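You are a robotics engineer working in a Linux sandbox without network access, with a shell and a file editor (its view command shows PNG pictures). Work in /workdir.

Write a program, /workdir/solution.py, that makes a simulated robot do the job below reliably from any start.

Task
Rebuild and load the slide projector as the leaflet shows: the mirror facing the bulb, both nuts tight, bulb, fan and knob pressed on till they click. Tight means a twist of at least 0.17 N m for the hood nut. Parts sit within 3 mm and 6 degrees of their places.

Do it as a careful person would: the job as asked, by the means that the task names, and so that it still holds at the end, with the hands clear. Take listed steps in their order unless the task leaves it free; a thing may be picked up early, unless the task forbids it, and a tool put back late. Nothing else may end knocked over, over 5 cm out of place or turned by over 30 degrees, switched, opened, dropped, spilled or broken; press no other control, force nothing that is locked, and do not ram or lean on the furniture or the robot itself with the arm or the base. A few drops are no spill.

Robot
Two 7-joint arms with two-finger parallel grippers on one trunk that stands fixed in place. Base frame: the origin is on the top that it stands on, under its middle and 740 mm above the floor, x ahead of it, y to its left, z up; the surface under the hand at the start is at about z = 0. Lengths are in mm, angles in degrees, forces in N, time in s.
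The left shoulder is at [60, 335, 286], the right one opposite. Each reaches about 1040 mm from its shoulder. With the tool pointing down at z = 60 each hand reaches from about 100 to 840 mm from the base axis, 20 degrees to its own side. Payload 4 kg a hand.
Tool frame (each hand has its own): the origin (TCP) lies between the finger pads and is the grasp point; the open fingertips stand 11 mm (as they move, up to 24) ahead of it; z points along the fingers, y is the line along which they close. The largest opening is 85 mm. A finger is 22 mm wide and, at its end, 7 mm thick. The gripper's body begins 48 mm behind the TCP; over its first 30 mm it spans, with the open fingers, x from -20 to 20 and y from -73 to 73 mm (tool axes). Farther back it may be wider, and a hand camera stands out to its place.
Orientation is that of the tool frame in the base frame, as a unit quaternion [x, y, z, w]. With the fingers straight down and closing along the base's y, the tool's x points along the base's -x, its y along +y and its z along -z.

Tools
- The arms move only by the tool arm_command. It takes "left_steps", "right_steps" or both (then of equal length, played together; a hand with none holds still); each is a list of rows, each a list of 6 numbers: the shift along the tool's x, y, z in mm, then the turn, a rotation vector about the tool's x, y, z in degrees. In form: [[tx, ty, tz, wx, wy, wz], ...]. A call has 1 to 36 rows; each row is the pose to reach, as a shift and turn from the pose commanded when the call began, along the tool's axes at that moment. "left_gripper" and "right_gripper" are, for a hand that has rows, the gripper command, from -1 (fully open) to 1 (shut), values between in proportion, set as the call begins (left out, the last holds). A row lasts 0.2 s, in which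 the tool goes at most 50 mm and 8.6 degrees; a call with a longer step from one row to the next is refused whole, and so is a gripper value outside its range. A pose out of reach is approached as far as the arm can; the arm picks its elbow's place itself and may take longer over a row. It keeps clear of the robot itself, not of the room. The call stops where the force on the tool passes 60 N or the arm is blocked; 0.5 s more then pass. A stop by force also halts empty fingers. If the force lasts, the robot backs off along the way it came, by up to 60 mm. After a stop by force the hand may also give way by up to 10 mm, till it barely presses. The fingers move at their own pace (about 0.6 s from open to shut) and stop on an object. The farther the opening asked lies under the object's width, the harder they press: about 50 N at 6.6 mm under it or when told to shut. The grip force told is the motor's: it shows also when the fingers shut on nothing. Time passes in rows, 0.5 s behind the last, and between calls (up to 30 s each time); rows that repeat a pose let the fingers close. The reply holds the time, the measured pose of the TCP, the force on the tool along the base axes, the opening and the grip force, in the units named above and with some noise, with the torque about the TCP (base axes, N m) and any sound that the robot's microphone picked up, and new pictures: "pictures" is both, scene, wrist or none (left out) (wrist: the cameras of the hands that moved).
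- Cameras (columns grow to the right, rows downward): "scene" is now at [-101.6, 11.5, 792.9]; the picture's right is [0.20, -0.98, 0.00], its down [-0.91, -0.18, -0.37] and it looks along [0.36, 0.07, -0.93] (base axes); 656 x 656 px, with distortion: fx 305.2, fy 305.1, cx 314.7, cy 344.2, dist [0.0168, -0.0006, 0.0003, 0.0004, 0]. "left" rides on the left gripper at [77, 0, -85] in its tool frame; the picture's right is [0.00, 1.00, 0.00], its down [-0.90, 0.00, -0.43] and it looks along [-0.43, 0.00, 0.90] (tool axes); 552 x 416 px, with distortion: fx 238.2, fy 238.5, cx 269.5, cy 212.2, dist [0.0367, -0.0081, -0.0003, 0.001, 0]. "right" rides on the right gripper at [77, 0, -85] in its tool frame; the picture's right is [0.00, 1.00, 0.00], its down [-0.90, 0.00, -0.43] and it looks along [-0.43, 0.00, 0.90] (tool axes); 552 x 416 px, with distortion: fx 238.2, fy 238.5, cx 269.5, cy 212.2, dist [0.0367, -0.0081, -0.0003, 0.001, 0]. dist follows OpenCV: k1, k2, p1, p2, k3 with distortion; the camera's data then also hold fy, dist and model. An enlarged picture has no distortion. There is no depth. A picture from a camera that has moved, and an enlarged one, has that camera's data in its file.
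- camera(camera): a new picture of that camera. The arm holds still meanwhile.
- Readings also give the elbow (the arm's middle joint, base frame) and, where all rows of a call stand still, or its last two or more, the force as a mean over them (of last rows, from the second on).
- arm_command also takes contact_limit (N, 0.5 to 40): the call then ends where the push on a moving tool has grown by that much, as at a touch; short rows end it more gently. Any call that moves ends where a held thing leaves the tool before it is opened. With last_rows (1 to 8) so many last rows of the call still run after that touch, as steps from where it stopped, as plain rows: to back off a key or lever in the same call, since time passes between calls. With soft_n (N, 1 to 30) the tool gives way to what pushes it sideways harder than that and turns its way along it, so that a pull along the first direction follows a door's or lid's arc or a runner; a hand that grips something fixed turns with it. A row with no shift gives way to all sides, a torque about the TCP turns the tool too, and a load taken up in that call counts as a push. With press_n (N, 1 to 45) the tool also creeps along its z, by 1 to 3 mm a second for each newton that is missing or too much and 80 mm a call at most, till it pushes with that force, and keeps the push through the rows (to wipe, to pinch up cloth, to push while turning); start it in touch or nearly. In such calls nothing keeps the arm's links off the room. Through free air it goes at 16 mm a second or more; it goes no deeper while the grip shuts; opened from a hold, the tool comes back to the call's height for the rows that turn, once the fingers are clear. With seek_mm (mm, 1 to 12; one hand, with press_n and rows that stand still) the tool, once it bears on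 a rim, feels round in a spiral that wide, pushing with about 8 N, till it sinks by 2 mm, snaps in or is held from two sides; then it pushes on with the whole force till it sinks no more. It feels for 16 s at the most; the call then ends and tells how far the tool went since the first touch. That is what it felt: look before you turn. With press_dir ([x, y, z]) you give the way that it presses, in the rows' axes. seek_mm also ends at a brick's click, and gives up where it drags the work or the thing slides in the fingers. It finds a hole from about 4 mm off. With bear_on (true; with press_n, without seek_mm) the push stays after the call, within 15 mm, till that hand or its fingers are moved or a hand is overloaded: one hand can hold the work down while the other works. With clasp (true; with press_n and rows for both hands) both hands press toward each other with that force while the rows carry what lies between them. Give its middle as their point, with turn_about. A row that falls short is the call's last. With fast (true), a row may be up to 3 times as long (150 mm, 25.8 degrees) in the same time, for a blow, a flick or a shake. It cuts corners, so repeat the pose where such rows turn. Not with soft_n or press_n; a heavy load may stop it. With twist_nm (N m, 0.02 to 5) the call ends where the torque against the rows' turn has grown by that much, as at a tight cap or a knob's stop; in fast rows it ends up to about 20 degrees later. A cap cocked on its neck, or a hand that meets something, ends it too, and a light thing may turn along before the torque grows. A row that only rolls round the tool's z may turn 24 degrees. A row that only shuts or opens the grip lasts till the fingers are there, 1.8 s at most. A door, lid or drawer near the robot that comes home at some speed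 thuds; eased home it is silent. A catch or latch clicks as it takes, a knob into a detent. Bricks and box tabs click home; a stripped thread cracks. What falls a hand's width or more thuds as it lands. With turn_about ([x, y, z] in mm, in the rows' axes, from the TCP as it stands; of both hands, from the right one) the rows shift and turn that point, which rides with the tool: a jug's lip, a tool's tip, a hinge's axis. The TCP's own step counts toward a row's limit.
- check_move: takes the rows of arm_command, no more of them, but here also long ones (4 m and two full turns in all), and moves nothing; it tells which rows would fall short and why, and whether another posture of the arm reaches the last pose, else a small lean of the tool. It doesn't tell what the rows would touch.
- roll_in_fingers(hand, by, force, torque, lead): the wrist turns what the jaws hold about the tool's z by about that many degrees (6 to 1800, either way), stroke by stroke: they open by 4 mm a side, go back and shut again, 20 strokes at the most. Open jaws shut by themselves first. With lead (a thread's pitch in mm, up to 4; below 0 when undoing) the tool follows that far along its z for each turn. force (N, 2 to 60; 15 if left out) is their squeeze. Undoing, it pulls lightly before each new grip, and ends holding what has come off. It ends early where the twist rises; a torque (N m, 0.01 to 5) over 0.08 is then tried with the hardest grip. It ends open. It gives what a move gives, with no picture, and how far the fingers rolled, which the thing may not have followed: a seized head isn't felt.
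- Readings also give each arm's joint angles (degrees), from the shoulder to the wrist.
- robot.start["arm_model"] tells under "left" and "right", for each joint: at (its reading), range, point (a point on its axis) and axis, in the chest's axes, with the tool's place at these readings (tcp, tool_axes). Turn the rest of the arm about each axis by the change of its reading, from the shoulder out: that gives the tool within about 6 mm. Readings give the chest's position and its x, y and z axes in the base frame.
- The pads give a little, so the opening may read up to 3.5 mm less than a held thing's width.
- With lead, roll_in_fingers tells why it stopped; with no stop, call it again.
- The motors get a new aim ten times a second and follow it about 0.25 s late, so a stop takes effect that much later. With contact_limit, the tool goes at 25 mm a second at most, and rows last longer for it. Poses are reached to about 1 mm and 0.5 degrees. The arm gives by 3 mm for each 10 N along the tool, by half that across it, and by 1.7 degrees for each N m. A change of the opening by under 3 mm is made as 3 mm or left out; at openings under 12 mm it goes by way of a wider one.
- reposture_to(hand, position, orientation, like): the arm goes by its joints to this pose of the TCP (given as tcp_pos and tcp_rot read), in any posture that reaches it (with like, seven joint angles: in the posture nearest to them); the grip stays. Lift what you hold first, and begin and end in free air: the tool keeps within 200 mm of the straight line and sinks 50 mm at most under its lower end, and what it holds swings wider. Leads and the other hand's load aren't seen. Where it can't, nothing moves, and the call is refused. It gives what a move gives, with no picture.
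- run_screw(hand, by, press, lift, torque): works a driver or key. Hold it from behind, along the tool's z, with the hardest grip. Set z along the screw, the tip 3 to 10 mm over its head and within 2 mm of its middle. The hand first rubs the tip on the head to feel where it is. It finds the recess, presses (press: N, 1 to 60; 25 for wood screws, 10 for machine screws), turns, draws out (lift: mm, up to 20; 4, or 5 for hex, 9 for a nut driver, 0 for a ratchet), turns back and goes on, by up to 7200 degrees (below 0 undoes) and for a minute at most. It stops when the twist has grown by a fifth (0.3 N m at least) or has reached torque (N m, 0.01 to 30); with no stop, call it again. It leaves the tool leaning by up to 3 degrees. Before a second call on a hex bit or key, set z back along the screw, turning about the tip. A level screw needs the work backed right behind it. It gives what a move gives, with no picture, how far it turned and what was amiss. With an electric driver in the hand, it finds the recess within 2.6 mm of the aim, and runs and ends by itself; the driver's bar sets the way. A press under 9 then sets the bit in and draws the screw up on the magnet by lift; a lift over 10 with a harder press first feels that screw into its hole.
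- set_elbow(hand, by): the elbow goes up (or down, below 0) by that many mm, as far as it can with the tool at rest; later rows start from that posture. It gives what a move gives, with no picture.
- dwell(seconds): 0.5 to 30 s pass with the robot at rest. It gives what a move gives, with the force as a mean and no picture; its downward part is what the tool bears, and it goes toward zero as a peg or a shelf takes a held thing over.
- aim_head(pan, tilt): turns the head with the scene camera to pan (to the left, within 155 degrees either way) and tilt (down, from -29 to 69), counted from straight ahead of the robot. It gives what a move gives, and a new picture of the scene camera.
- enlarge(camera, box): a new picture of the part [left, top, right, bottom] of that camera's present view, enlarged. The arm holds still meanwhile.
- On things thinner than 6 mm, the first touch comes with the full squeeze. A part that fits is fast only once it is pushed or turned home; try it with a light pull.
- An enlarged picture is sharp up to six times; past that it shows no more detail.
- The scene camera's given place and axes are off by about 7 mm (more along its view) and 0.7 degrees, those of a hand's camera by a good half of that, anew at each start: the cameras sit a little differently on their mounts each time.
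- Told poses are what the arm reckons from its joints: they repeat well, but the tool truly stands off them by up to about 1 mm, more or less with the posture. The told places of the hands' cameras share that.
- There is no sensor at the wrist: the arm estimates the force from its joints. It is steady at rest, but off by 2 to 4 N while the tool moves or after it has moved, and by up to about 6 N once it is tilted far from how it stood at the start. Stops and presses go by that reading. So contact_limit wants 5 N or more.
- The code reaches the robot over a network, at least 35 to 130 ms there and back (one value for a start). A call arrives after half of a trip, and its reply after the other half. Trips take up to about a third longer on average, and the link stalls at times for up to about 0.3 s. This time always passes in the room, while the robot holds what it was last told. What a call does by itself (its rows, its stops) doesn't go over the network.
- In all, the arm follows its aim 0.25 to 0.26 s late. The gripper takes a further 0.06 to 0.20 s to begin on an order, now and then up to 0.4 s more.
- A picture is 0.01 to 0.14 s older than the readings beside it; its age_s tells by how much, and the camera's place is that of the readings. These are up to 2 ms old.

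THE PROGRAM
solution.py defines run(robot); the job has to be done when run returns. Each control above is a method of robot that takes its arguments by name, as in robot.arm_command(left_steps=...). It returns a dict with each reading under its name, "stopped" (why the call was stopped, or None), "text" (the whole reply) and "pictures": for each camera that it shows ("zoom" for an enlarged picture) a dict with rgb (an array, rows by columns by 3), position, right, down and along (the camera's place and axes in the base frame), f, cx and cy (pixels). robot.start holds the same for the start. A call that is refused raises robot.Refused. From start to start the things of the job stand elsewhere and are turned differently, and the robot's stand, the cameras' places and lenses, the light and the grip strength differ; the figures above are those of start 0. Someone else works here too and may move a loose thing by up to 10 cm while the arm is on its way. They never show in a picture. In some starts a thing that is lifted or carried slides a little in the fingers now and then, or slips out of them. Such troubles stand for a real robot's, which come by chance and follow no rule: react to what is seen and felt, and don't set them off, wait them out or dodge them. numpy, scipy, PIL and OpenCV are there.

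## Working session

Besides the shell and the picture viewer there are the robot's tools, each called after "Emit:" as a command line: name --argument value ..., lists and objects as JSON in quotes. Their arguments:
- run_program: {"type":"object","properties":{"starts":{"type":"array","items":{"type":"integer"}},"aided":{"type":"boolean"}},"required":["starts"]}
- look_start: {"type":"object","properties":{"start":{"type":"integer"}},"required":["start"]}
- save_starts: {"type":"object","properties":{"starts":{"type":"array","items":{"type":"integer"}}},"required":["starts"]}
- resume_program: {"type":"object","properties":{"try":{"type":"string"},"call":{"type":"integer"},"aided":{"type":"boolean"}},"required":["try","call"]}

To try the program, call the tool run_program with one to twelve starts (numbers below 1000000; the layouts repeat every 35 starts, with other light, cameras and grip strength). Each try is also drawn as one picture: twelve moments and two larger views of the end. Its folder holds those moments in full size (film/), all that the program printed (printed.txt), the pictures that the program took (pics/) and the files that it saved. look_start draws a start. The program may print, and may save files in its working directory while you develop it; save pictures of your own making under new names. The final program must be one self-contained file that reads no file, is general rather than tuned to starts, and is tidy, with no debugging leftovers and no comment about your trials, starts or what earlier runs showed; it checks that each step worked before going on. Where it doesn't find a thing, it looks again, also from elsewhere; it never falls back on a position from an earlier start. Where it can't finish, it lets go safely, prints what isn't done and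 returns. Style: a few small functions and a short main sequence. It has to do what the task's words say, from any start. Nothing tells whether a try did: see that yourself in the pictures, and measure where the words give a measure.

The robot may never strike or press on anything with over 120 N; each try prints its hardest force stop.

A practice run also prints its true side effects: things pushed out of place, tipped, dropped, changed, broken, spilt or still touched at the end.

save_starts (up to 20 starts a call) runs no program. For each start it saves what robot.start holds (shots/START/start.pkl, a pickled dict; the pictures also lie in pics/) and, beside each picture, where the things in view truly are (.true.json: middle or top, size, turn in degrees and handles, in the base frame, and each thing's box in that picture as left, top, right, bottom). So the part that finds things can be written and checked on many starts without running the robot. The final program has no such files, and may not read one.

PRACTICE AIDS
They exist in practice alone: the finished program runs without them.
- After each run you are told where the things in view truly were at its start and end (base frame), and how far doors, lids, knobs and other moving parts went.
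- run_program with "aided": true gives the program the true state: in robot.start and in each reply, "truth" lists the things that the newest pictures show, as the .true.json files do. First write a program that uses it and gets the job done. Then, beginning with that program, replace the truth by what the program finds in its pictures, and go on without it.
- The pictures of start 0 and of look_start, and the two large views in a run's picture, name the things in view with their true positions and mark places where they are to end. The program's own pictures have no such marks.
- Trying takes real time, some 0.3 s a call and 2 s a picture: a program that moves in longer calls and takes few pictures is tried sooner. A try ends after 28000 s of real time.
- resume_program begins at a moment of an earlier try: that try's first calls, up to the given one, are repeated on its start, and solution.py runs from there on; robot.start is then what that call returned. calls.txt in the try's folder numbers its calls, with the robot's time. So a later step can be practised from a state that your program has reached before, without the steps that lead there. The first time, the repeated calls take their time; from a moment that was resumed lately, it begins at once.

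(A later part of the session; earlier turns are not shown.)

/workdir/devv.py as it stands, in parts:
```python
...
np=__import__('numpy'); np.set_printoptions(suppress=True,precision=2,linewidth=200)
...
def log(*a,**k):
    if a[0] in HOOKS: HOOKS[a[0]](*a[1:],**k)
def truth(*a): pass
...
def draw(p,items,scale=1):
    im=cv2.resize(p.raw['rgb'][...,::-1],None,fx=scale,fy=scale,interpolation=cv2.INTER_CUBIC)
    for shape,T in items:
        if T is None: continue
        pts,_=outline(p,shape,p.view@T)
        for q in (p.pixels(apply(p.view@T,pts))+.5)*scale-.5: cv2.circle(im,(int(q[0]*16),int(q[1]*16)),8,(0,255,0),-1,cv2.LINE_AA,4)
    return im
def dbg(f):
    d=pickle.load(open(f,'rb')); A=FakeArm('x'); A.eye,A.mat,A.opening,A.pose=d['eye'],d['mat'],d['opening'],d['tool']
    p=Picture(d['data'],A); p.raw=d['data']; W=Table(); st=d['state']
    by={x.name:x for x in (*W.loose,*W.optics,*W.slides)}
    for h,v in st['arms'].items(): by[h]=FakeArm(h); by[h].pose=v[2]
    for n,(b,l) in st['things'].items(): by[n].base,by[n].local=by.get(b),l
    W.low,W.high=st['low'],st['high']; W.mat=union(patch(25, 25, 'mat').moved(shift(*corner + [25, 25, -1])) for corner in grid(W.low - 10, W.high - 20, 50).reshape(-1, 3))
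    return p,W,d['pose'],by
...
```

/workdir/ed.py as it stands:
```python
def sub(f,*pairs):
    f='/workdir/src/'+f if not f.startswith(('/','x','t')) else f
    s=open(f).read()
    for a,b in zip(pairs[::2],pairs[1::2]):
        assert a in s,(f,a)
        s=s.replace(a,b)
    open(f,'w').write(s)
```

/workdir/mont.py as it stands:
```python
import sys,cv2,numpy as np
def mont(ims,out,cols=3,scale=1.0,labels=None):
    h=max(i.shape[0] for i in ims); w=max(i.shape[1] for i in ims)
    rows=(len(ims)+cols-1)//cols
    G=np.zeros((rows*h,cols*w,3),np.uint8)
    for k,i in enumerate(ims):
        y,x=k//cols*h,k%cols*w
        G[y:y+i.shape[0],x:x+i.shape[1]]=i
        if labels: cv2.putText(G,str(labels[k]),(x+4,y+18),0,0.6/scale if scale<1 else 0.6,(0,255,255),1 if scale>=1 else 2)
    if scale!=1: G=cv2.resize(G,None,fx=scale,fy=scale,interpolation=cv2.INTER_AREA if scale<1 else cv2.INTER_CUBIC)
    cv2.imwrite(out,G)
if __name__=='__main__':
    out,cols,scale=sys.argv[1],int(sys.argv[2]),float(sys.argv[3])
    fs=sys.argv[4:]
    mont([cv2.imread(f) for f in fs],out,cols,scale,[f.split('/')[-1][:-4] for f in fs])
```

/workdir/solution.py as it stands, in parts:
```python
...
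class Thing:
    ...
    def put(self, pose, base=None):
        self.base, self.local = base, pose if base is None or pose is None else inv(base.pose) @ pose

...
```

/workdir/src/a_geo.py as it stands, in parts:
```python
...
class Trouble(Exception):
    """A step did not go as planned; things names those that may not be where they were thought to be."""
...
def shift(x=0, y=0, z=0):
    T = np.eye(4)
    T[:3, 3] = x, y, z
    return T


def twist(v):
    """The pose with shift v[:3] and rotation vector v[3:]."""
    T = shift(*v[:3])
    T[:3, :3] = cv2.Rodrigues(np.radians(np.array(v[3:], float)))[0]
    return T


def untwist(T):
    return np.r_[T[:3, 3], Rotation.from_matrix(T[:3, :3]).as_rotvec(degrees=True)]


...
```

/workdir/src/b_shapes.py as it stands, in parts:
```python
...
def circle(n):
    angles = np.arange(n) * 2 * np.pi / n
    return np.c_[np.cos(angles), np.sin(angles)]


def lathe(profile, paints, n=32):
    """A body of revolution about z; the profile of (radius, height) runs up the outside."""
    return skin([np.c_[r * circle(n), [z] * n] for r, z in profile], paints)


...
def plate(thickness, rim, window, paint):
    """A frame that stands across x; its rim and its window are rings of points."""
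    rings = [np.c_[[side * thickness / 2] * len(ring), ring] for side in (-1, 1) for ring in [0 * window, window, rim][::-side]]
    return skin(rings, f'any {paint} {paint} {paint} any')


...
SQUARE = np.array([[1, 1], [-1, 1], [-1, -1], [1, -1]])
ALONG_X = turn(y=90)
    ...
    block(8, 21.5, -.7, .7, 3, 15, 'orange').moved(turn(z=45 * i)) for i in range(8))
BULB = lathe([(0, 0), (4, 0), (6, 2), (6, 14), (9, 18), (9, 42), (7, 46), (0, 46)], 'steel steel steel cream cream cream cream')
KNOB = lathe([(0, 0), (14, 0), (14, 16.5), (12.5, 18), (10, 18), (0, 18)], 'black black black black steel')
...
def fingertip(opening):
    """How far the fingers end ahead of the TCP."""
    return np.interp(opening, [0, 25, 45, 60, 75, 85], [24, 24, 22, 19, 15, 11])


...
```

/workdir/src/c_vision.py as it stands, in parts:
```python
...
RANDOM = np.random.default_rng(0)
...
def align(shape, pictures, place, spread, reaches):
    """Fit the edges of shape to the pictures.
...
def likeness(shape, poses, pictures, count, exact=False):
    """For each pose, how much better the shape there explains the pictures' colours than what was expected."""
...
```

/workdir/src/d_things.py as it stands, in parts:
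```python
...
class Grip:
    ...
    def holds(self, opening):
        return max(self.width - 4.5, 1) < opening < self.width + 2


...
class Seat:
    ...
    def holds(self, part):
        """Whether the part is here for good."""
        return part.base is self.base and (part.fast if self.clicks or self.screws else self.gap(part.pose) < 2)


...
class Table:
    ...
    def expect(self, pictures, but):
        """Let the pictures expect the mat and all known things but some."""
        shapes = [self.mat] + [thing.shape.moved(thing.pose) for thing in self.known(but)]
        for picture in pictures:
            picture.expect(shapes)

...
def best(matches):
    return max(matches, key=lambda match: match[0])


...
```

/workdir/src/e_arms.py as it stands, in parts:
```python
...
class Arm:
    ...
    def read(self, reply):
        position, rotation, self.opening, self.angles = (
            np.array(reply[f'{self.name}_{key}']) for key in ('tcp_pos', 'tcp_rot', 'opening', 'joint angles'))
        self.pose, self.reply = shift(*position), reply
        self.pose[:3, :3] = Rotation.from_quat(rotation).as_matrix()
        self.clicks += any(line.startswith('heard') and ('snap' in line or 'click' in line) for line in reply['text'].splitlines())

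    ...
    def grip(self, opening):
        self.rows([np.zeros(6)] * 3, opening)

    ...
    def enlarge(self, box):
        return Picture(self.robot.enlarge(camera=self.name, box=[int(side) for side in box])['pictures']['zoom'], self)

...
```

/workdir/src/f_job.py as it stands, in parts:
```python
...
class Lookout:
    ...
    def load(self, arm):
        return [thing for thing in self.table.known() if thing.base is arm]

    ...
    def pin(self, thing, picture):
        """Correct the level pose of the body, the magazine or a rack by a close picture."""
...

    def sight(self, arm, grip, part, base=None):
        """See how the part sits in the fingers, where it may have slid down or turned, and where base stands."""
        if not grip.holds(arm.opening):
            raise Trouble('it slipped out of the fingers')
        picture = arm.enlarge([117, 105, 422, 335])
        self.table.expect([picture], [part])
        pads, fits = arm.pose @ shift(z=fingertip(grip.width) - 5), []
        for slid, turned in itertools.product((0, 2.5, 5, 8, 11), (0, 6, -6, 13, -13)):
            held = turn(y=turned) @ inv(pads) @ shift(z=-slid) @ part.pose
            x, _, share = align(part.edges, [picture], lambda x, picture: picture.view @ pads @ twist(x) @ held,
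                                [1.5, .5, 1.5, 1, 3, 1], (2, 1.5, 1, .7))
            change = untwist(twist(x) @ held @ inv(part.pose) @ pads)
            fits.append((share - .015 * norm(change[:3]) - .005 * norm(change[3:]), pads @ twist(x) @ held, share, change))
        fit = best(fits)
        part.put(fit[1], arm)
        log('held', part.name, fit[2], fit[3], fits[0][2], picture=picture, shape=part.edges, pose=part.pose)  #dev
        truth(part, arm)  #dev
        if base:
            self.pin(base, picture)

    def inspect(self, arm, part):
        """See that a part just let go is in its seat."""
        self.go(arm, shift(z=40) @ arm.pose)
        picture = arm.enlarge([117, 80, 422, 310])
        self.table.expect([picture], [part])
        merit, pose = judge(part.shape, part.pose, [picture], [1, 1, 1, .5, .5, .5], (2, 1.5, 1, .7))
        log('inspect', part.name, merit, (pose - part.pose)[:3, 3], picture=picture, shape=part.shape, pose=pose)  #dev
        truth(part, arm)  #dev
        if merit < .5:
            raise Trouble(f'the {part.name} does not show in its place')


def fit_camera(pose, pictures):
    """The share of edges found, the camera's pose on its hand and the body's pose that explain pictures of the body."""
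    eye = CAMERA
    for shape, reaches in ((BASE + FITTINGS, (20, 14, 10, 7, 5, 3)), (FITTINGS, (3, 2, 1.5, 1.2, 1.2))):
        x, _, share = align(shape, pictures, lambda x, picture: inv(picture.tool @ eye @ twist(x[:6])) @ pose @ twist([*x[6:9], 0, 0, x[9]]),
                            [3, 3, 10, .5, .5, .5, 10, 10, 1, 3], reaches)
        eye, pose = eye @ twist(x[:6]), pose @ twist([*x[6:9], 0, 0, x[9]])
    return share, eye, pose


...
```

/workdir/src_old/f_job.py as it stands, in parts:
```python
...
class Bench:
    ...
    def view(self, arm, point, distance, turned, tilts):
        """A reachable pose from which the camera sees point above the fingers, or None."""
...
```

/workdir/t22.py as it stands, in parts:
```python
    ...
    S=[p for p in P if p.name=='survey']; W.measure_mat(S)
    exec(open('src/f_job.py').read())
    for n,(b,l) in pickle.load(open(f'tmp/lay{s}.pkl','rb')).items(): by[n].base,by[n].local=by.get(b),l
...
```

View /workdir/tmp/m.jpg

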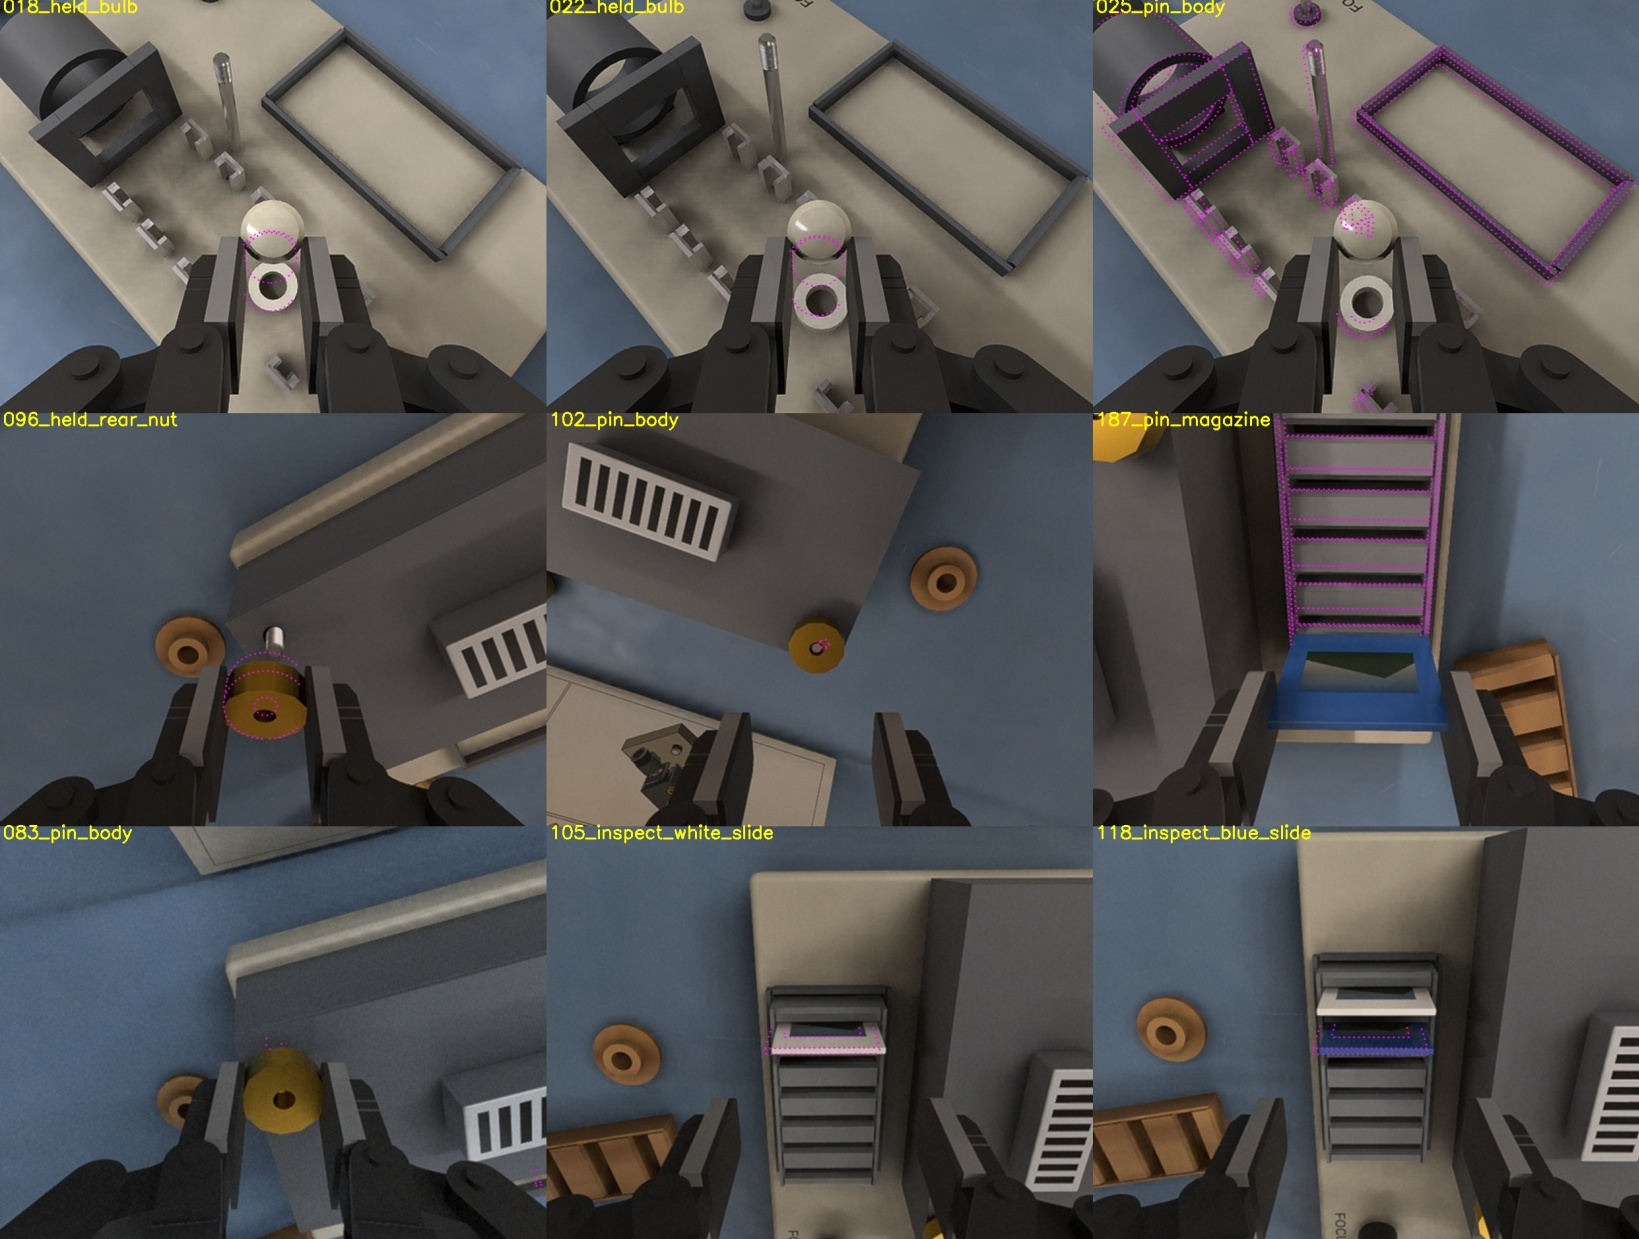

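```bash
cd /workdir; python3 - <<'EOF'
from ed import sub
s=open('/workdir/src/f_job.py').read()
a=s.index('    def sight('); b=s.index('    def inspect(')
new='''    def sight(self, arm, grip, part, base=None):
        """See how the part sits in the fingers, where it may have slid or turned, and where base stands."""
        if not grip.holds(arm.opening):
            raise Trouble('it slipped out of the fingers')
        picture = arm.enlarge([117, 105, 422, 335])
        self.table.expect([picture], [part])
        merit, pose = fit_held(part, arm.pose @ shift(z=fingertip(grip.width) - 5), picture)
        log('held', part.name, merit, untwist(inv(arm.pose) @ pose @ inv(part.local)), picture=picture, shape=part.shape, pose=pose)  #dev
        if merit < .5:
            raise Trouble('it does not show in the fingers')
        part.put(pose, arm)
        truth(part, arm)  #dev
        if base:
            self.pin(base, picture)

'''
s=s[:a]+new+s[b:]
s=s.replace('''def fit_camera(''','''def fit_held(part, pads, picture):
    """The merit and the pose of the best match for a part between the pads, looking farther afield if need be."""
    def fit(x, z, turned):
        start = twist([x, 0, z, 0, turned, 0]) @ held
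        step, _, share = align(part.shape, [picture], lambda step, picture: picture.view @ pads @ twist(step) @ start,
                               [1.5, .5, 1.5, 1, 3, 1], (2, 1.5, 1, .7))
        pose, change = pads @ twist(step) @ start, untwist(twist(step) @ start @ inv(held))
        return share + likeness(part.shape, pose[None], [picture], 300, True)[0] / 2 - norm(change / np.repeat([80, 250], 3)), pose

    held = inv(pads) @ part.pose
    fits = [fit(*-pads[2, [0, 2]] * slid, turned) for slid in (0, 2.5, 5, 8, 11) for turned in (0, 6, -6, 13, -13)]
    if best(fits)[0] < .85:
        fits += [fit(*start) for start in RANDOM.normal(size=(200, 3)) * [6, 6, 18]]
    return best(fits)


def fit_camera(''')
open('/workdir/src/f_job.py','w').write(s)
EOF
cat > t23.py <<'EOF'
from devv import *
exec(open('src/f_job.py').read())
import collections
D=collections.defaultdict(list); ims=[]
for f in sorted(glob.glob(f'runs/021_start[{sys.argv[1]}]/dbg/*held*.pkl')):
    p,W,pose,by=dbg(f); name=f.split('held_')[1][:-4].replace('_',' '); part=by[name]
    st=pickle.load(open(f,'rb'))['state']
    if by['lens'].local is not None: by['lens'].local=by['lens'].local@ALONG_X
    arm=part.base; 
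    W.expect([p],[part]); t0=time.process_time()
    m,T=fit_held(part,arm.pose@shift(z=fingertip(p.arm.opening)-5),p); ch=untwist(inv(arm.pose)@T@inv(part.local))
    d=(inv(arm.pose)@T)[:3,3]-part.local[:3,3]
    D[name.split()[-1]].append(m)
    if m<.8 or norm(d)>1 or norm(ch[3:])>2.5:
        print(f[9:-4],round(m,2),d.round(1),ch[3:].round(1),round(time.process_time()-t0,1)); ims.append(draw(p,[(part.shape,T)],2)[250:750,300:800])
for k in D: print(k,len(D[k]),np.percentile(D[k],[0,10,50,90]).round(2))
mont([cv2.resize(i,(300,300),interpolation=cv2.INTER_AREA) for i in ims[:24]],f'tmp/m{sys.argv[1]}.jpg',6)
EOF
export OMP_NUM_THREADS=1; (python3 t23.py 089 > tmp/o1.txt 2>&1 &) ; python3 t23.py 67; sleep 20; cat tmp/o1.txt
```

```text
start6/dbg/011_held_fan 0.79 [ 0.1 -0.  -0.1] [ 0.  -0.   0.2] 1.9
start6/dbg/018_held_bulb 0.72 [-0.4  0.   0.7] [-0.  -0.5 -0.2] 1.3
start6/dbg/020_held_bulb 0.63 [ 1.1  0.2 -2.6] [-0.1 -1.5  0.1] 1.2
start6/dbg/022_held_bulb 0.6 [ 0.1 -0.  -0.1] [ 0.   0.2 -0. ] 1.2
start6/dbg/024_held_bulb 0.58 [ 0.5  0.  -1.6] [ 0.1 -2.7 -0.1] 1.2
start6/dbg/026_held_bulb 0.55 [-0.6 -0.   0.4] [ 0.  -1.2 -0. ] 1.1
start6/dbg/028_held_bulb 0.58 [ 0.1 -0.1 -0.2] [ 0.1  0.3 -0.1] 1.2
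start6/dbg/033_held_mirror 1.05 [-0.9  0.2  1.3] [-0.   0.8 -0.2] 0.2
start6/dbg/046_held_rear_condenser 0.89 [-0.7  0.1  1. ] [-0.1  0.5 -0. ] 0.2
start6/dbg/063_held_heat_filter 0.75 [-9.7  0.3 -3.4] [ -0.1 -21.8   0.3] 1.0
start6/dbg/096_held_rear_nut 0.96 [ 3.5  0.1 -3.9] [-0.3 18.1  0. ] 1.2
start6/dbg/098_held_rear_nut 1.0 [ 2.6 -0.  -3. ] [-0.3 17.2  0.1] 1.2
start6/dbg/100_held_rear_nut 0.98 [ 2.5 -0.  -2.9] [-0.2 16.7  0. ] 1.2
start6/dbg/144_held_magazine 0.79 [-0.  0.  0.] [-0.  0. -0.] 4.6
start6/dbg/146_held_magazine 0.78 [-0.  0.  0.] [-0. -0. -0.] 4.6
start6/dbg/148_held_magazine 0.78 [-1.2 -0.1  1.1] [-0.6 -0.9 -0.5] 4.5
start6/dbg/150_held_magazine 0.79 [-0.   0.1  0. ] [-0.1  0.  -0.1] 4.5
start7/dbg/018_held_bulb 0.63 [15.9  0.3 11.4] [-0.1 16.1  0.3] 1.1
start7/dbg/020_held_bulb 0.71 [17.9  0.4 16.1] [-0.2 21.5  0.3] 1.2
start7/dbg/022_held_bulb 0.47 [27.3  0.3 18.3] [-0.1 32.3  0.2] 1.1
start7/dbg/024_held_bulb 0.6 [23.6  0.4 17.3] [-0.1 26.8  0.2] 1.1
start7/dbg/026_held_bulb 0.37 [ 2.8  0.2 -4.6] [ -0.1 -10.1   0. ] 1.1
start7/dbg/033_held_mirror 1.13 [-0.8  0.3  1.2] [-0.1  0.5 -0.2] 0.2
start7/dbg/064_held_front_condenser 0.85 [-1.3  0.   1. ] [ 0.2 -1.3  0.1] 1.1
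fan 10 [0.79 0.8  0.84 0.91]
bulb 11 [0.37 0.47 0.6  0.71]
mirror 10 [1.05 1.06 1.13 1.15]
condenser 15 [0.85 0.87 0.97 1.05]
filter 7 [0.75 0.9  1.   1.01]
hood 5 [1.06 1.06 1.07 1.08]
nut 10 [0.91 0.91 0.96 1.05]
knob 5 [1.08 1.08 1.09 1.11]
lens 5 [1.02 1.02 1.03 1.05]
magazine 5 [0.78 0.78 0.79 0.8 ]
slide 18 [0.91 0.95 1.05 1.08]
start0/dbg/009_held_fan 0.76 [0.5 0.1 0.2] [-0.3  1.7 -0.3] 1.8
start0/dbg/011_held_fan 0.74 [ 0.4  0.  -0.1] [-0.2  1.1 -0.1] 1.8
start0/dbg/013_held_fan 0.73 [-0.2 -0.   0. ] [-0.  -0.7 -0.1] 1.8
start0/dbg/015_held_fan 0.75 [ 0.6  0.  -0.2] [-0.1  1.6 -0.2] 1.8
start0/dbg/017_held_fan 0.74 [-0.1  0.   0. ] [-0.2 -0.1 -0.1] 1.8
start0/dbg/022_held_bulb 0.75 [-0.2 -0.   0.2] [-0.  -0.1  0.1] 1.1
start0/dbg/024_held_bulb 0.67 [ 0.  -0.  -0.1] [-0.   0.2 -0. ] 1.1
start0/dbg/026_held_bulb 0.63 [-2.   0.   2.3] [-0.  -2.8  0. ] 1.1
start0/dbg/028_held_bulb 0.63 [-1.1  0.   0.8] [-0.  0.  0.] 1.1
start0/dbg/030_held_bulb 0.64 [-0.7  0.1  1. ] [-0.  -0.8  0. ] 1.1
start0/dbg/035_held_mirror 1.16 [-1.  -0.   1.4] [-0.   0.3 -0. ] 0.2
start0/dbg/037_held_mirror 1.15 [-1.   0.   1.4] [-0.1  0.3 -0. ] 0.2
start0/dbg/041_held_mirror 1.12 [-1.   0.1  1.3] [-0.2  0.3 -0.1] 0.2
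start0/dbg/065_held_heat_filter 1.01 [-0.5  0.   1.7] [-0.  -0.4 -0. ] 0.2
start8/dbg/076_held_rear_nut 1.08 [-0.9  0.2  1.1] [-0.1 -0.7  0. ] 0.3
start8/dbg/084_held_rear_nut 0.89 [-0.9 -0.   1.6] [0.1 0.1 0. ] 0.2
start9/dbg/018_held_bulb 0.71 [-0.3 -0.   0.3] [0.  0.1 0. ] 1.3
start9/dbg/020_held_bulb 0.74 [ 0.3 -0.1 -0.3] [0.  0.3 0. ] 1.2
start9/dbg/022_held_bulb 0.75 [ 0.2  0.  -0.2] [-0.1  0.4  0.1] 1.2
start9/dbg/024_held_bulb 0.64 [ 0.5 -0.1 -0.4] [ 0.   0.6 -0. ] 1.2
start9/dbg/026_held_bulb 0.64 [ 0.2 -0.1 -2. ] [-0. -5. -0.] 1.2
start9/dbg/028_held_bulb 0.64 [ 0.2 -0.  -0.2] [ 0.  0. -0.] 1.2
fan 15 [0.73 0.74 0.88 0.89]
bulb 11 [0.63 0.63 0.64 0.75]
mirror 10 [0.92 0.93 1.08 1.17]
condenser 19 [0.97 0.98 1.05 1.11]
filter 15 [0.9  0.94 0.97 1.06]
hood 10 [1.02 1.03 1.07 1.1 ]
nut 5 [0.89 0.93 1.06 1.1 ]
```

View /workdir/tmp/m67.jpg

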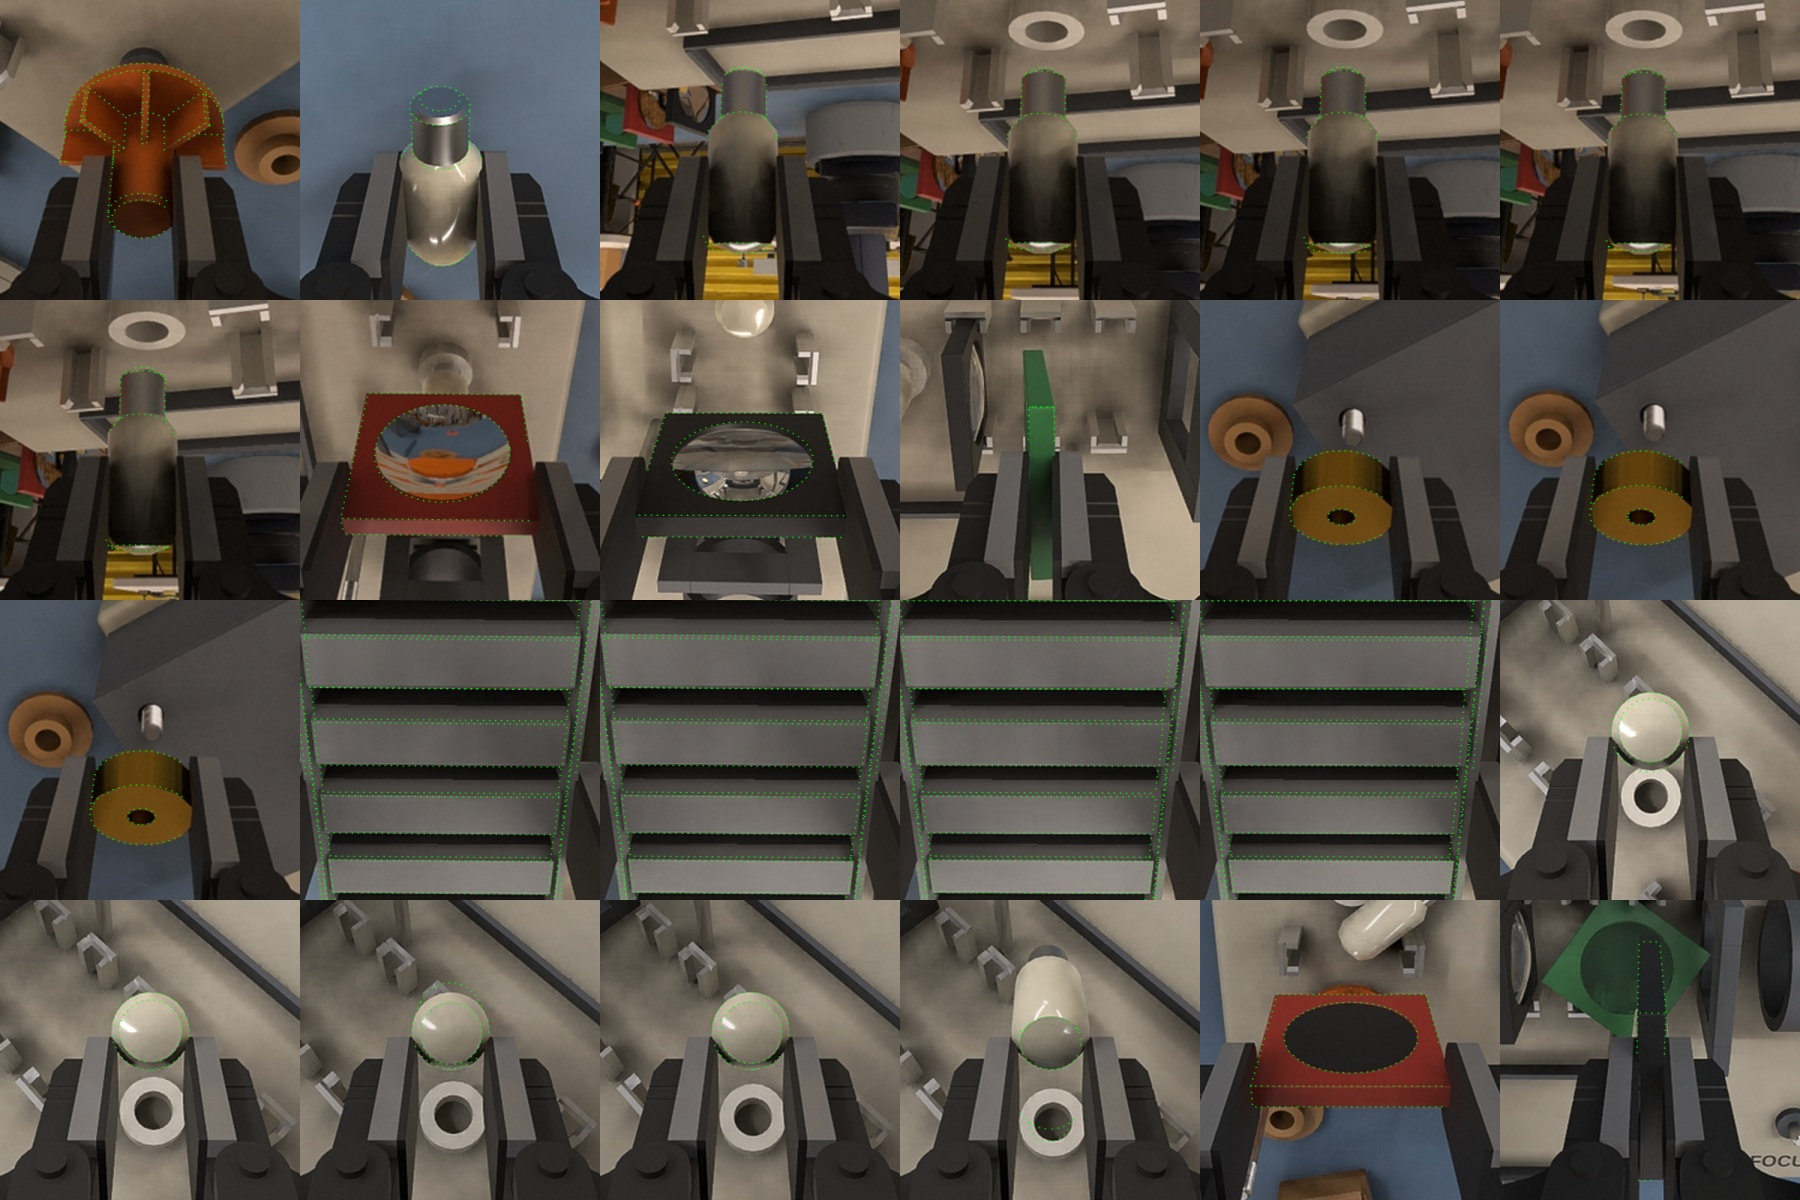

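```bash
cd /workdir; grep -A1 -E '^held (bulb|mirror|heat)' runs/021_start{0,6}/log.txt | grep -v '^--' | sed 's/  */ /g; s/runs.021_//; s/log.txt//' | cut -c1-130 | head -60
```

```text
start0/:held bulb 0.72 [-0.42 -0.18 0.29 0.04 -0.33 -0.01] 0.72 [22]
start0/-truth err(tool) [-1.7 0.6 -1.35] tilt 0 mine 0.07 
start0/:held bulb 0.64 [ 0.18 -0.11 -0.1 0.07 0.46 -0.06] 0.64 [24]
start0/-truth err(tool) [-1.72 0.49 -1.8 ] tilt 0 mine 0.29 
start0/:held bulb 0.61 [-0.02 -0.02 -0.07 -0.01 0.21 0.02] 0.61 [26]
start0/-truth err(tool) [-1.43 -0.05 -1.35] tilt 0 mine 0.37 
start0/:held bulb 0.55 [ 0.3 0.05 -0.02 -0.01 -0.2 0. ] 0.51 [28]
start0/-truth err(tool) [-2.25 0.32 -1.19] tilt 0 mine 0.38 
start0/:held bulb 0.60 [-0.28 -0.08 -0.09 0.02 0.19 -0.02] 0.60 [30]
start0/-truth err(tool) [-1.74 0.72 -1.71] tilt 1 mine 0.33 
start0/:held mirror 0.84 [-0.36 -0.22 0.69 0.19 -0.2 0.1 ] 0.84 [35]
start0/-truth err(tool) [1.17 0.33 0.26] tilt 0 mine 0.52 
start0/:held mirror 0.84 [-0.22 -0.07 0.27 -0.02 0. 0.1 ] 0.84 [37]
start0/-truth err(tool) [ 1.04 -0.07 -0.78] tilt 0 mine 0.16 
start0/:held mirror 0.84 [-0.3 -0.1 -0.45 -0.02 -0.22 0.2 ] 0.84 [39]
start0/-truth err(tool) [ 0.82 0.6 -0.14] tilt 0 mine 0.26 
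start0/:held mirror 0.80 [-0.07 -0.02 0.08 -0.01 -0.14 -0.04] 0.80 [41]
start0/-truth err(tool) [ 1.74 0.38 -0.12] tilt 0 mine 0.29 
start0/:held mirror 0.86 [-0.03 0.03 -0.03 0.06 0.76 -0.03] 0.86 [43]
start0/-truth err(tool) [ 0.49 0.49 -0.18] tilt 0 mine 0.33 
start0/:held heat filter 0.83 [-0.25 -0.18 0. 0.49 0.13 -0.38] 0.83 [61]
start0/-truth err(tool) [-0.29 0.27 0.75] tilt 0 mine 0.35 
start0/:held heat filter 0.86 [-0.01 0.03 -0.19 0.02 -0.33 0.02] 0.86 [63]
start0/-truth err(tool) [-0.08 0.63 0.49] tilt 0 mine 0.13 
start0/:held heat filter 0.81 [-0. -0.01 0.02 -0.17 0.06 0.03] 0.81 [65]
start0/-truth err(tool) [-0.04 0.48 0.63] tilt 0 mine 0.22 
start0/:held heat filter 0.84 [-0.36 0.01 1.76 -0.89 -0.62 0.22] 0.81 [67]
start0/-truth err(tool) [ 0.64 0.41 -1.46] tilt 1 mine 0.88 
start0/:held heat filter 0.92 [ 0.13 -0.03 -0.28 -0.76 0.18 0.14] 0.92 [69]
start0/-truth err(tool) [ 0.99 0.26 -1.34] tilt 1 mine 0.94 
start6/:held bulb 0.61 [-0.04 0.26 -0.01 0.02 1.62 -0.1 ] 0.61 [18]
start6/-truth err(tool) [-1.97 -0.25 0.36] tilt 90 mine 91.76 
start6/:held bulb 0.52 [ 0.55 0.32 0. -0.49 -5.05 0.33] 0.47 [20]
start6/-truth err(tool) [-0.34 -1.5 -0.18] tilt 1 mine 5.26 
start6/:held bulb 0.57 [-0.22 0.04 -0.32 0.02 0.51 -0.03] 0.57 [22]
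start6/-truth err(tool) [ 0.2 -1.16 0.46] tilt 5 mine 0.30 
start6/:held bulb 0.55 [ 0.09 -0. -0.14 0.13 0.71 -0.11] 0.55 [24]
start6/-truth err(tool) [-0.27 -1.17 0.6 ] tilt 6 mine 0.67 
start6/:held bulb 0.52 [-0.15 0.09 -0.04 -0.06 -0.21 0.03] 0.52 [26]
start6/-truth err(tool) [-0.25 -1.32 0.11] tilt 4 mine 0.34 
start6/:held bulb 0.56 [-0.04 -0.08 -0.31 0.21 1.09 -0.18] 0.56 [28]
start6/-truth err(tool) [-0.76 -1.34 0.23] tilt 7 mine 0.95 
start6/:held mirror 0.73 [-0.78 0.59 0.13 -0.67 0.32 -0.43] 0.73 [33]
start6/-truth err(tool) [ 1.47 -0.13 0.62] tilt 0 mine 0.60 
start6/:held mirror 0.80 [-0.53 0.14 0.73 0.07 0.33 -0.23] 0.76 [35]
start6/-truth err(tool) [ 1.54 -0.41 -0.5 ] tilt 0 mine 0.29 
start6/:held mirror 0.89 [-0.38 0.29 -0.35 0.4 2.06 -0.9 ] 0.89 [37]
start6/-truth err(tool) [ 2.36 -0.21 -1.12] tilt 1 mine 2.17 
start6/:held mirror 0.86 [ 0.18 0.13 -0.28 0.05 -0.73 -0.24] 0.84 [39]
start6/-truth err(tool) [ 2.23 0.1 -0.6 ] tilt 1 mine 0.71 
start6/:held mirror 0.87 [ 0.22 0.04 -0.34 0.19 -0.12 -0.07] 0.86 [41]
start6/-truth err(tool) [ 1.8 -0.37 -0.14] tilt 1 mine 0.17 
start6/:held heat filter 0.82 [-0.39 0.3 0.43 0.56 -0.27 0.25] 0.82 [59]
start6/-truth err(tool) [ 0.47 -0.28 -0.95] tilt 1 mine 0.76 
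start6/:held heat filter 0.83 [-0.05 0.07 0.13 0.17 0.1 -0.06] 0.83 [61]
start6/-truth err(tool) [ 0.16 -0.39 -1.08] tilt 0 mine 0.39 
start6/:held heat filter 0.42 [ 0.04 -0.34 -0.4 0.13 -5.93 -0.44] 0.33 [63]
start6/-truth err(tool) [ 0.56 -0.56 -1.48] tilt 7 mine 5.90 
start6/:held heat filter 0.64 [ 0.12 0.22 -0.1 0.51 0.23 0.24] 0.64 [65]
start6/-truth err(tool) [ 0.76 -1.06 -0.81] tilt 2 mine 0.59 
```

```bash
cd /workdir; grep -n -A8 'def plate\|^MIRROR\|^SLIDES' src_old/b_shapes.py | head -40; cat > t24.py <<'EOF'
from devv import *
exec(open('src/f_job.py').read())
import collections
def mk(t,half,r,col): return plate(t,half*circle(24)/abs(circle(24)).max(1,keepdims=True),r*circle(24),col)
for key in ('mirror','condenser','filter'):
    data=[]
    for f in sorted(glob.glob(f'runs/021_start*/dbg/*held*{key}.pkl'))[::2]:
        p,W,pose,by=dbg(f); name=f.split('held_')[1][:-4].replace('_',' '); part=by[name]
        if p.arm.opening<30: continue
        if by['lens'].local is not None: by['lens'].local=by['lens'].local@ALONG_X
        W.expect([p],[part]); data.append((p,part.pose,part.base.pose))
    for t,half,r in ((6,23,18),(6,23,17.7),(6,23,18.3),(6,23,18.6),(5.6,23,18),(6.4,23,18),(6,22.7,18),(6,23.3,18)):
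        S=mk(t,half,r,'red'); R=[]
        for p,T,A in data:
            pads=A@shift(z=15); h=inv(pads)@T
            x,_,sh=align(S,[p],lambda x,p:p.view@pads@twist(x)@h,[1.5,.5,1.5,1,3,1],(2,1.5,1,.7,.4,.3))
            R.append([sh,*((twist(x)@h)[:3,3]-h[:3,3]),x[4]])
        if R: print(key,len(R),t,half,r,np.median(R,0).round(2))
EOF
python3 t24.py
```

```text
93:def plate(thickness, size, paint, back, front):
94-    """A square frame that stands across x, with a flat pane on each face."""
95-    t, s = thickness / 2, size / 2
96-    return (block(-s, s, -s, s, -t, t, paint) + back.moved(turn(x=180) @ shift(z=t + .05))
97-            + front.moved(shift(z=t + .05))).moved(turn(y=90))
98-
99-
100-def disc(radius, paint):
101-    return lathe([(radius, 0), (0, 0)], paint, 24)
--
146:SLIDES = {colour: plate(3, 50, colour, patch(12, 18, 'any'), patch(12, 18, 'any'))
147-          for colour in ('white', 'blue', 'yellow', 'green', 'red', 'orange')}
148:MIRROR = plate(6, 46, 'red', disc(18, 'black'), disc(18, 'any'))
149-FILTER = plate(6, 46, 'green', disc(18, 'any'), disc(18, 'any'))
150-CONDENSER = plate(6, 46, 'black', disc(18, 'any'), disc(18, 'any'))
151-SLIDE_RACK_SLOTS, OPTIC_RACK_SLOTS = np.arange(-80, 81, 32), np.arange(-54, 55, 36)
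152-SLIDE_RACK = tray(93.7, 28.5, 20, SLIDE_RACK_SLOTS, 1.9, 'wood')
153-OPTIC_RACK = tray(73.5, 26.5, 20, OPTIC_RACK_SLOTS, 3.4, 'wood')
154-STAND = lathe([(22, 0), (22, 5), (12, 5), (12, 14), (6, 14), (0, 14)], 'wood wood wood wood any')
155-CRADLE = block(-30.7, 30.7, -23.7, 23.7, 0, 4, 'wood') + union(block(-30.7, 5, y, y + 8, 4, 14, 'wood') for y in (-23.7, 15.7))
156-LEAFLET = slab(1.5, 212, [(0, z) for z in np.linspace(0, 302, 16)], 'paper').moved(turn(y=30)) + block(3, 200, -212, 212, 0, 2, 'paper')
mirror 8 6 23 18 [ 0.79  0.05  0.   -0.06  0.03]
mirror 8 6 23 17.7 [ 0.84  0.09  0.01 -0.15  0.04]
mirror 8 6 23 18.3 [ 0.69  0.   -0.01  0.03  0.05]
mirror 8 6 23 18.6 [ 0.58  0.01 -0.01  0.06  0.08]
mirror 8 5.6 23 18 [ 0.73  0.21 -0.02 -0.25  0.41]
mirror 8 6.4 23 18 [ 0.73 -0.13  0.    0.15 -0.4 ]
mirror 8 6 22.7 18 [ 0.72 -0.03  0.06  0.02  0.43]
mirror 8 6 23.3 18 [ 0.85 -0.35  0.01  0.5  -0.36]
condenser 8 6 23 18 [ 0.69  0.05 -0.   -0.1  -0.05]
condenser 8 6 23 17.7 [ 0.69  0.13 -0.   -0.19 -0.08]
condenser 8 6 23 18.3 [ 0.59  0.11 -0.01 -0.2  -0.1 ]
condenser 8 6 23 18.6 [ 0.55  0.13 -0.01 -0.22 -0.12]
condenser 8 5.6 23 18 [ 0.66  0.2  -0.   -0.04  0.  ]
condenser 8 6.4 23 18 [ 0.63 -0.12  0.01  0.01 -0.18]
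condenser 8 6 22.7 18 [ 0.59  0.16  0.   -0.32  0.55]
condenser 8 6 23.3 18 [ 0.7  -0.24 -0.02  0.39 -0.43]
```

```bash
cd /workdir; cat > t24.py <<'EOF'
from devv import *
exec(open('src/f_job.py').read())
def mk(t,half,r): return plate(t,half*circle(24)/abs(circle(24)).max(1,keepdims=True),r*circle(24),'red')
def ms(t,half,a,b): return plate(t,SQUARE*half,SQUARE*[a,b],'red')
def mb(r,l,c,cr): return lathe([(0, 0), (4, 0), (6, 2), (6, 14), (r, 18), (r, c), (cr, l), (0, l)], 'steel steel steel cream cream cream cream')
for key,make,opts in (('mirror',mk,[(6,23,17.3),(6,23,17.5),(6,23,17.7),(6,23.15,17.7)]),('condenser',mk,[(6,23,17.3),(6,23,17.5),(6,23,17.7),(6,23.15,17.7)]),
        ('slide',ms,[(3,25,18,12),(3,25,17.7,12),(3,25,18,11.7),(3,25,17.5,11.5),(2.7,25,18,12),(3.3,25,18,12)]),
        ('bulb',mb,[(9,46,42,7),(9,46,43,7),(9,46,41,7),(9,46,42,6),(9,46,42,5),(9,46,43,6),(8.8,46,42,7),(9.2,46,42,7)])):
    data=[]
    for f in sorted(glob.glob(f'runs/02[01]_start*/dbg/*held*{key}.pkl'))[::2]:
        p,W,pose,by=dbg(f); name=f.split('held_')[1][:-4].replace('_',' '); part=by[name]
        if p.arm.opening<30 and key!='bulb': continue
        if by['lens'].local is not None: by['lens'].local=by['lens'].local@ALONG_X
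        W.expect([p],[part]); data.append((p,part.pose,part.base.pose))
    for o in opts:
        S=make(*o); R=[]
        for p,T,A in data:
            pads=A@shift(z=15); h=inv(pads)@T
            x,_,sh=align(S,[p],lambda x,p:p.view@pads@twist(x)@h,[1.5,.5,1.5,1,3,1],(2,1.5,1,.7,.7,.4,.3))
            R.append([sh,*((twist(x)@h)[:3,3]-h[:3,3]),x[4]])
        if R: print(key,len(R),o,np.mean(R,0).round(2))
EOF
python3 t24.py
```

```text
mirror 13 (6, 23, 17.3) [ 0.71  0.11 -0.04 -0.3   0.28]
mirror 13 (6, 23, 17.5) [ 0.78  0.12  0.01 -0.36  0.28]
mirror 13 (6, 23, 17.7) [ 0.84  0.06 -0.   -0.16  0.15]
mirror 13 (6, 23.15, 17.7) [ 0.82 -0.14  0.01  0.06  0.13]
condenser 11 (6, 23, 17.3) [ 0.62  0.05  0.   -0.16  0.07]
condenser 11 (6, 23, 17.5) [ 0.66  0.06  0.02 -0.17  0.06]
condenser 11 (6, 23, 17.7) [ 0.69  0.05  0.02 -0.11  0.02]
condenser 11 (6, 23.15, 17.7) [ 0.68 -0.13  0.01  0.16 -0.11]
slide 26 (3, 25, 18, 12) [ 0.84  0.    0.02 -0.01  0.05]
slide 26 (3, 25, 17.7, 12) [ 0.79  0.    0.04 -0.01  0.05]
slide 26 (3, 25, 18, 11.7) [0.86 0.02 0.02 0.02 0.13]
slide 26 (3, 25, 17.5, 11.5) [ 0.79 -0.08  0.02  0.16  0.28]
slide 26 (2.7, 25, 18, 12) [ 0.76  0.13  0.01 -0.1   0.24]
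slide 26 (3.3, 25, 18, 12) [ 0.79 -0.12  0.02  0.12 -0.25]
bulb 22 (9, 46, 42, 7) [ 0.57  0.03  0.01 -0.01  0.08]
bulb 22 (9, 46, 43, 7) [ 0.56 -0.01  0.   -0.01  0.17]
bulb 22 (9, 46, 41, 7) [ 0.56  0.    0.   -0.02 -0.11]
bulb 22 (9, 46, 42, 6) [ 0.51 -0.05  0.01  0.1   0.  ]
bulb 22 (9, 46, 42, 5) [ 0.47 -0.04  0.02  0.1  -0.07]
bulb 22 (9, 46, 43, 6) [ 0.48  0.05 -0.01  0.04  0.25]
bulb 22 (8.8, 46, 42, 7) [ 0.56 -0.    0.01 -0.06 -0.06]
bulb 22 (9.2, 46, 42, 7) [0.51 0.01 0.   0.08 0.17]
```

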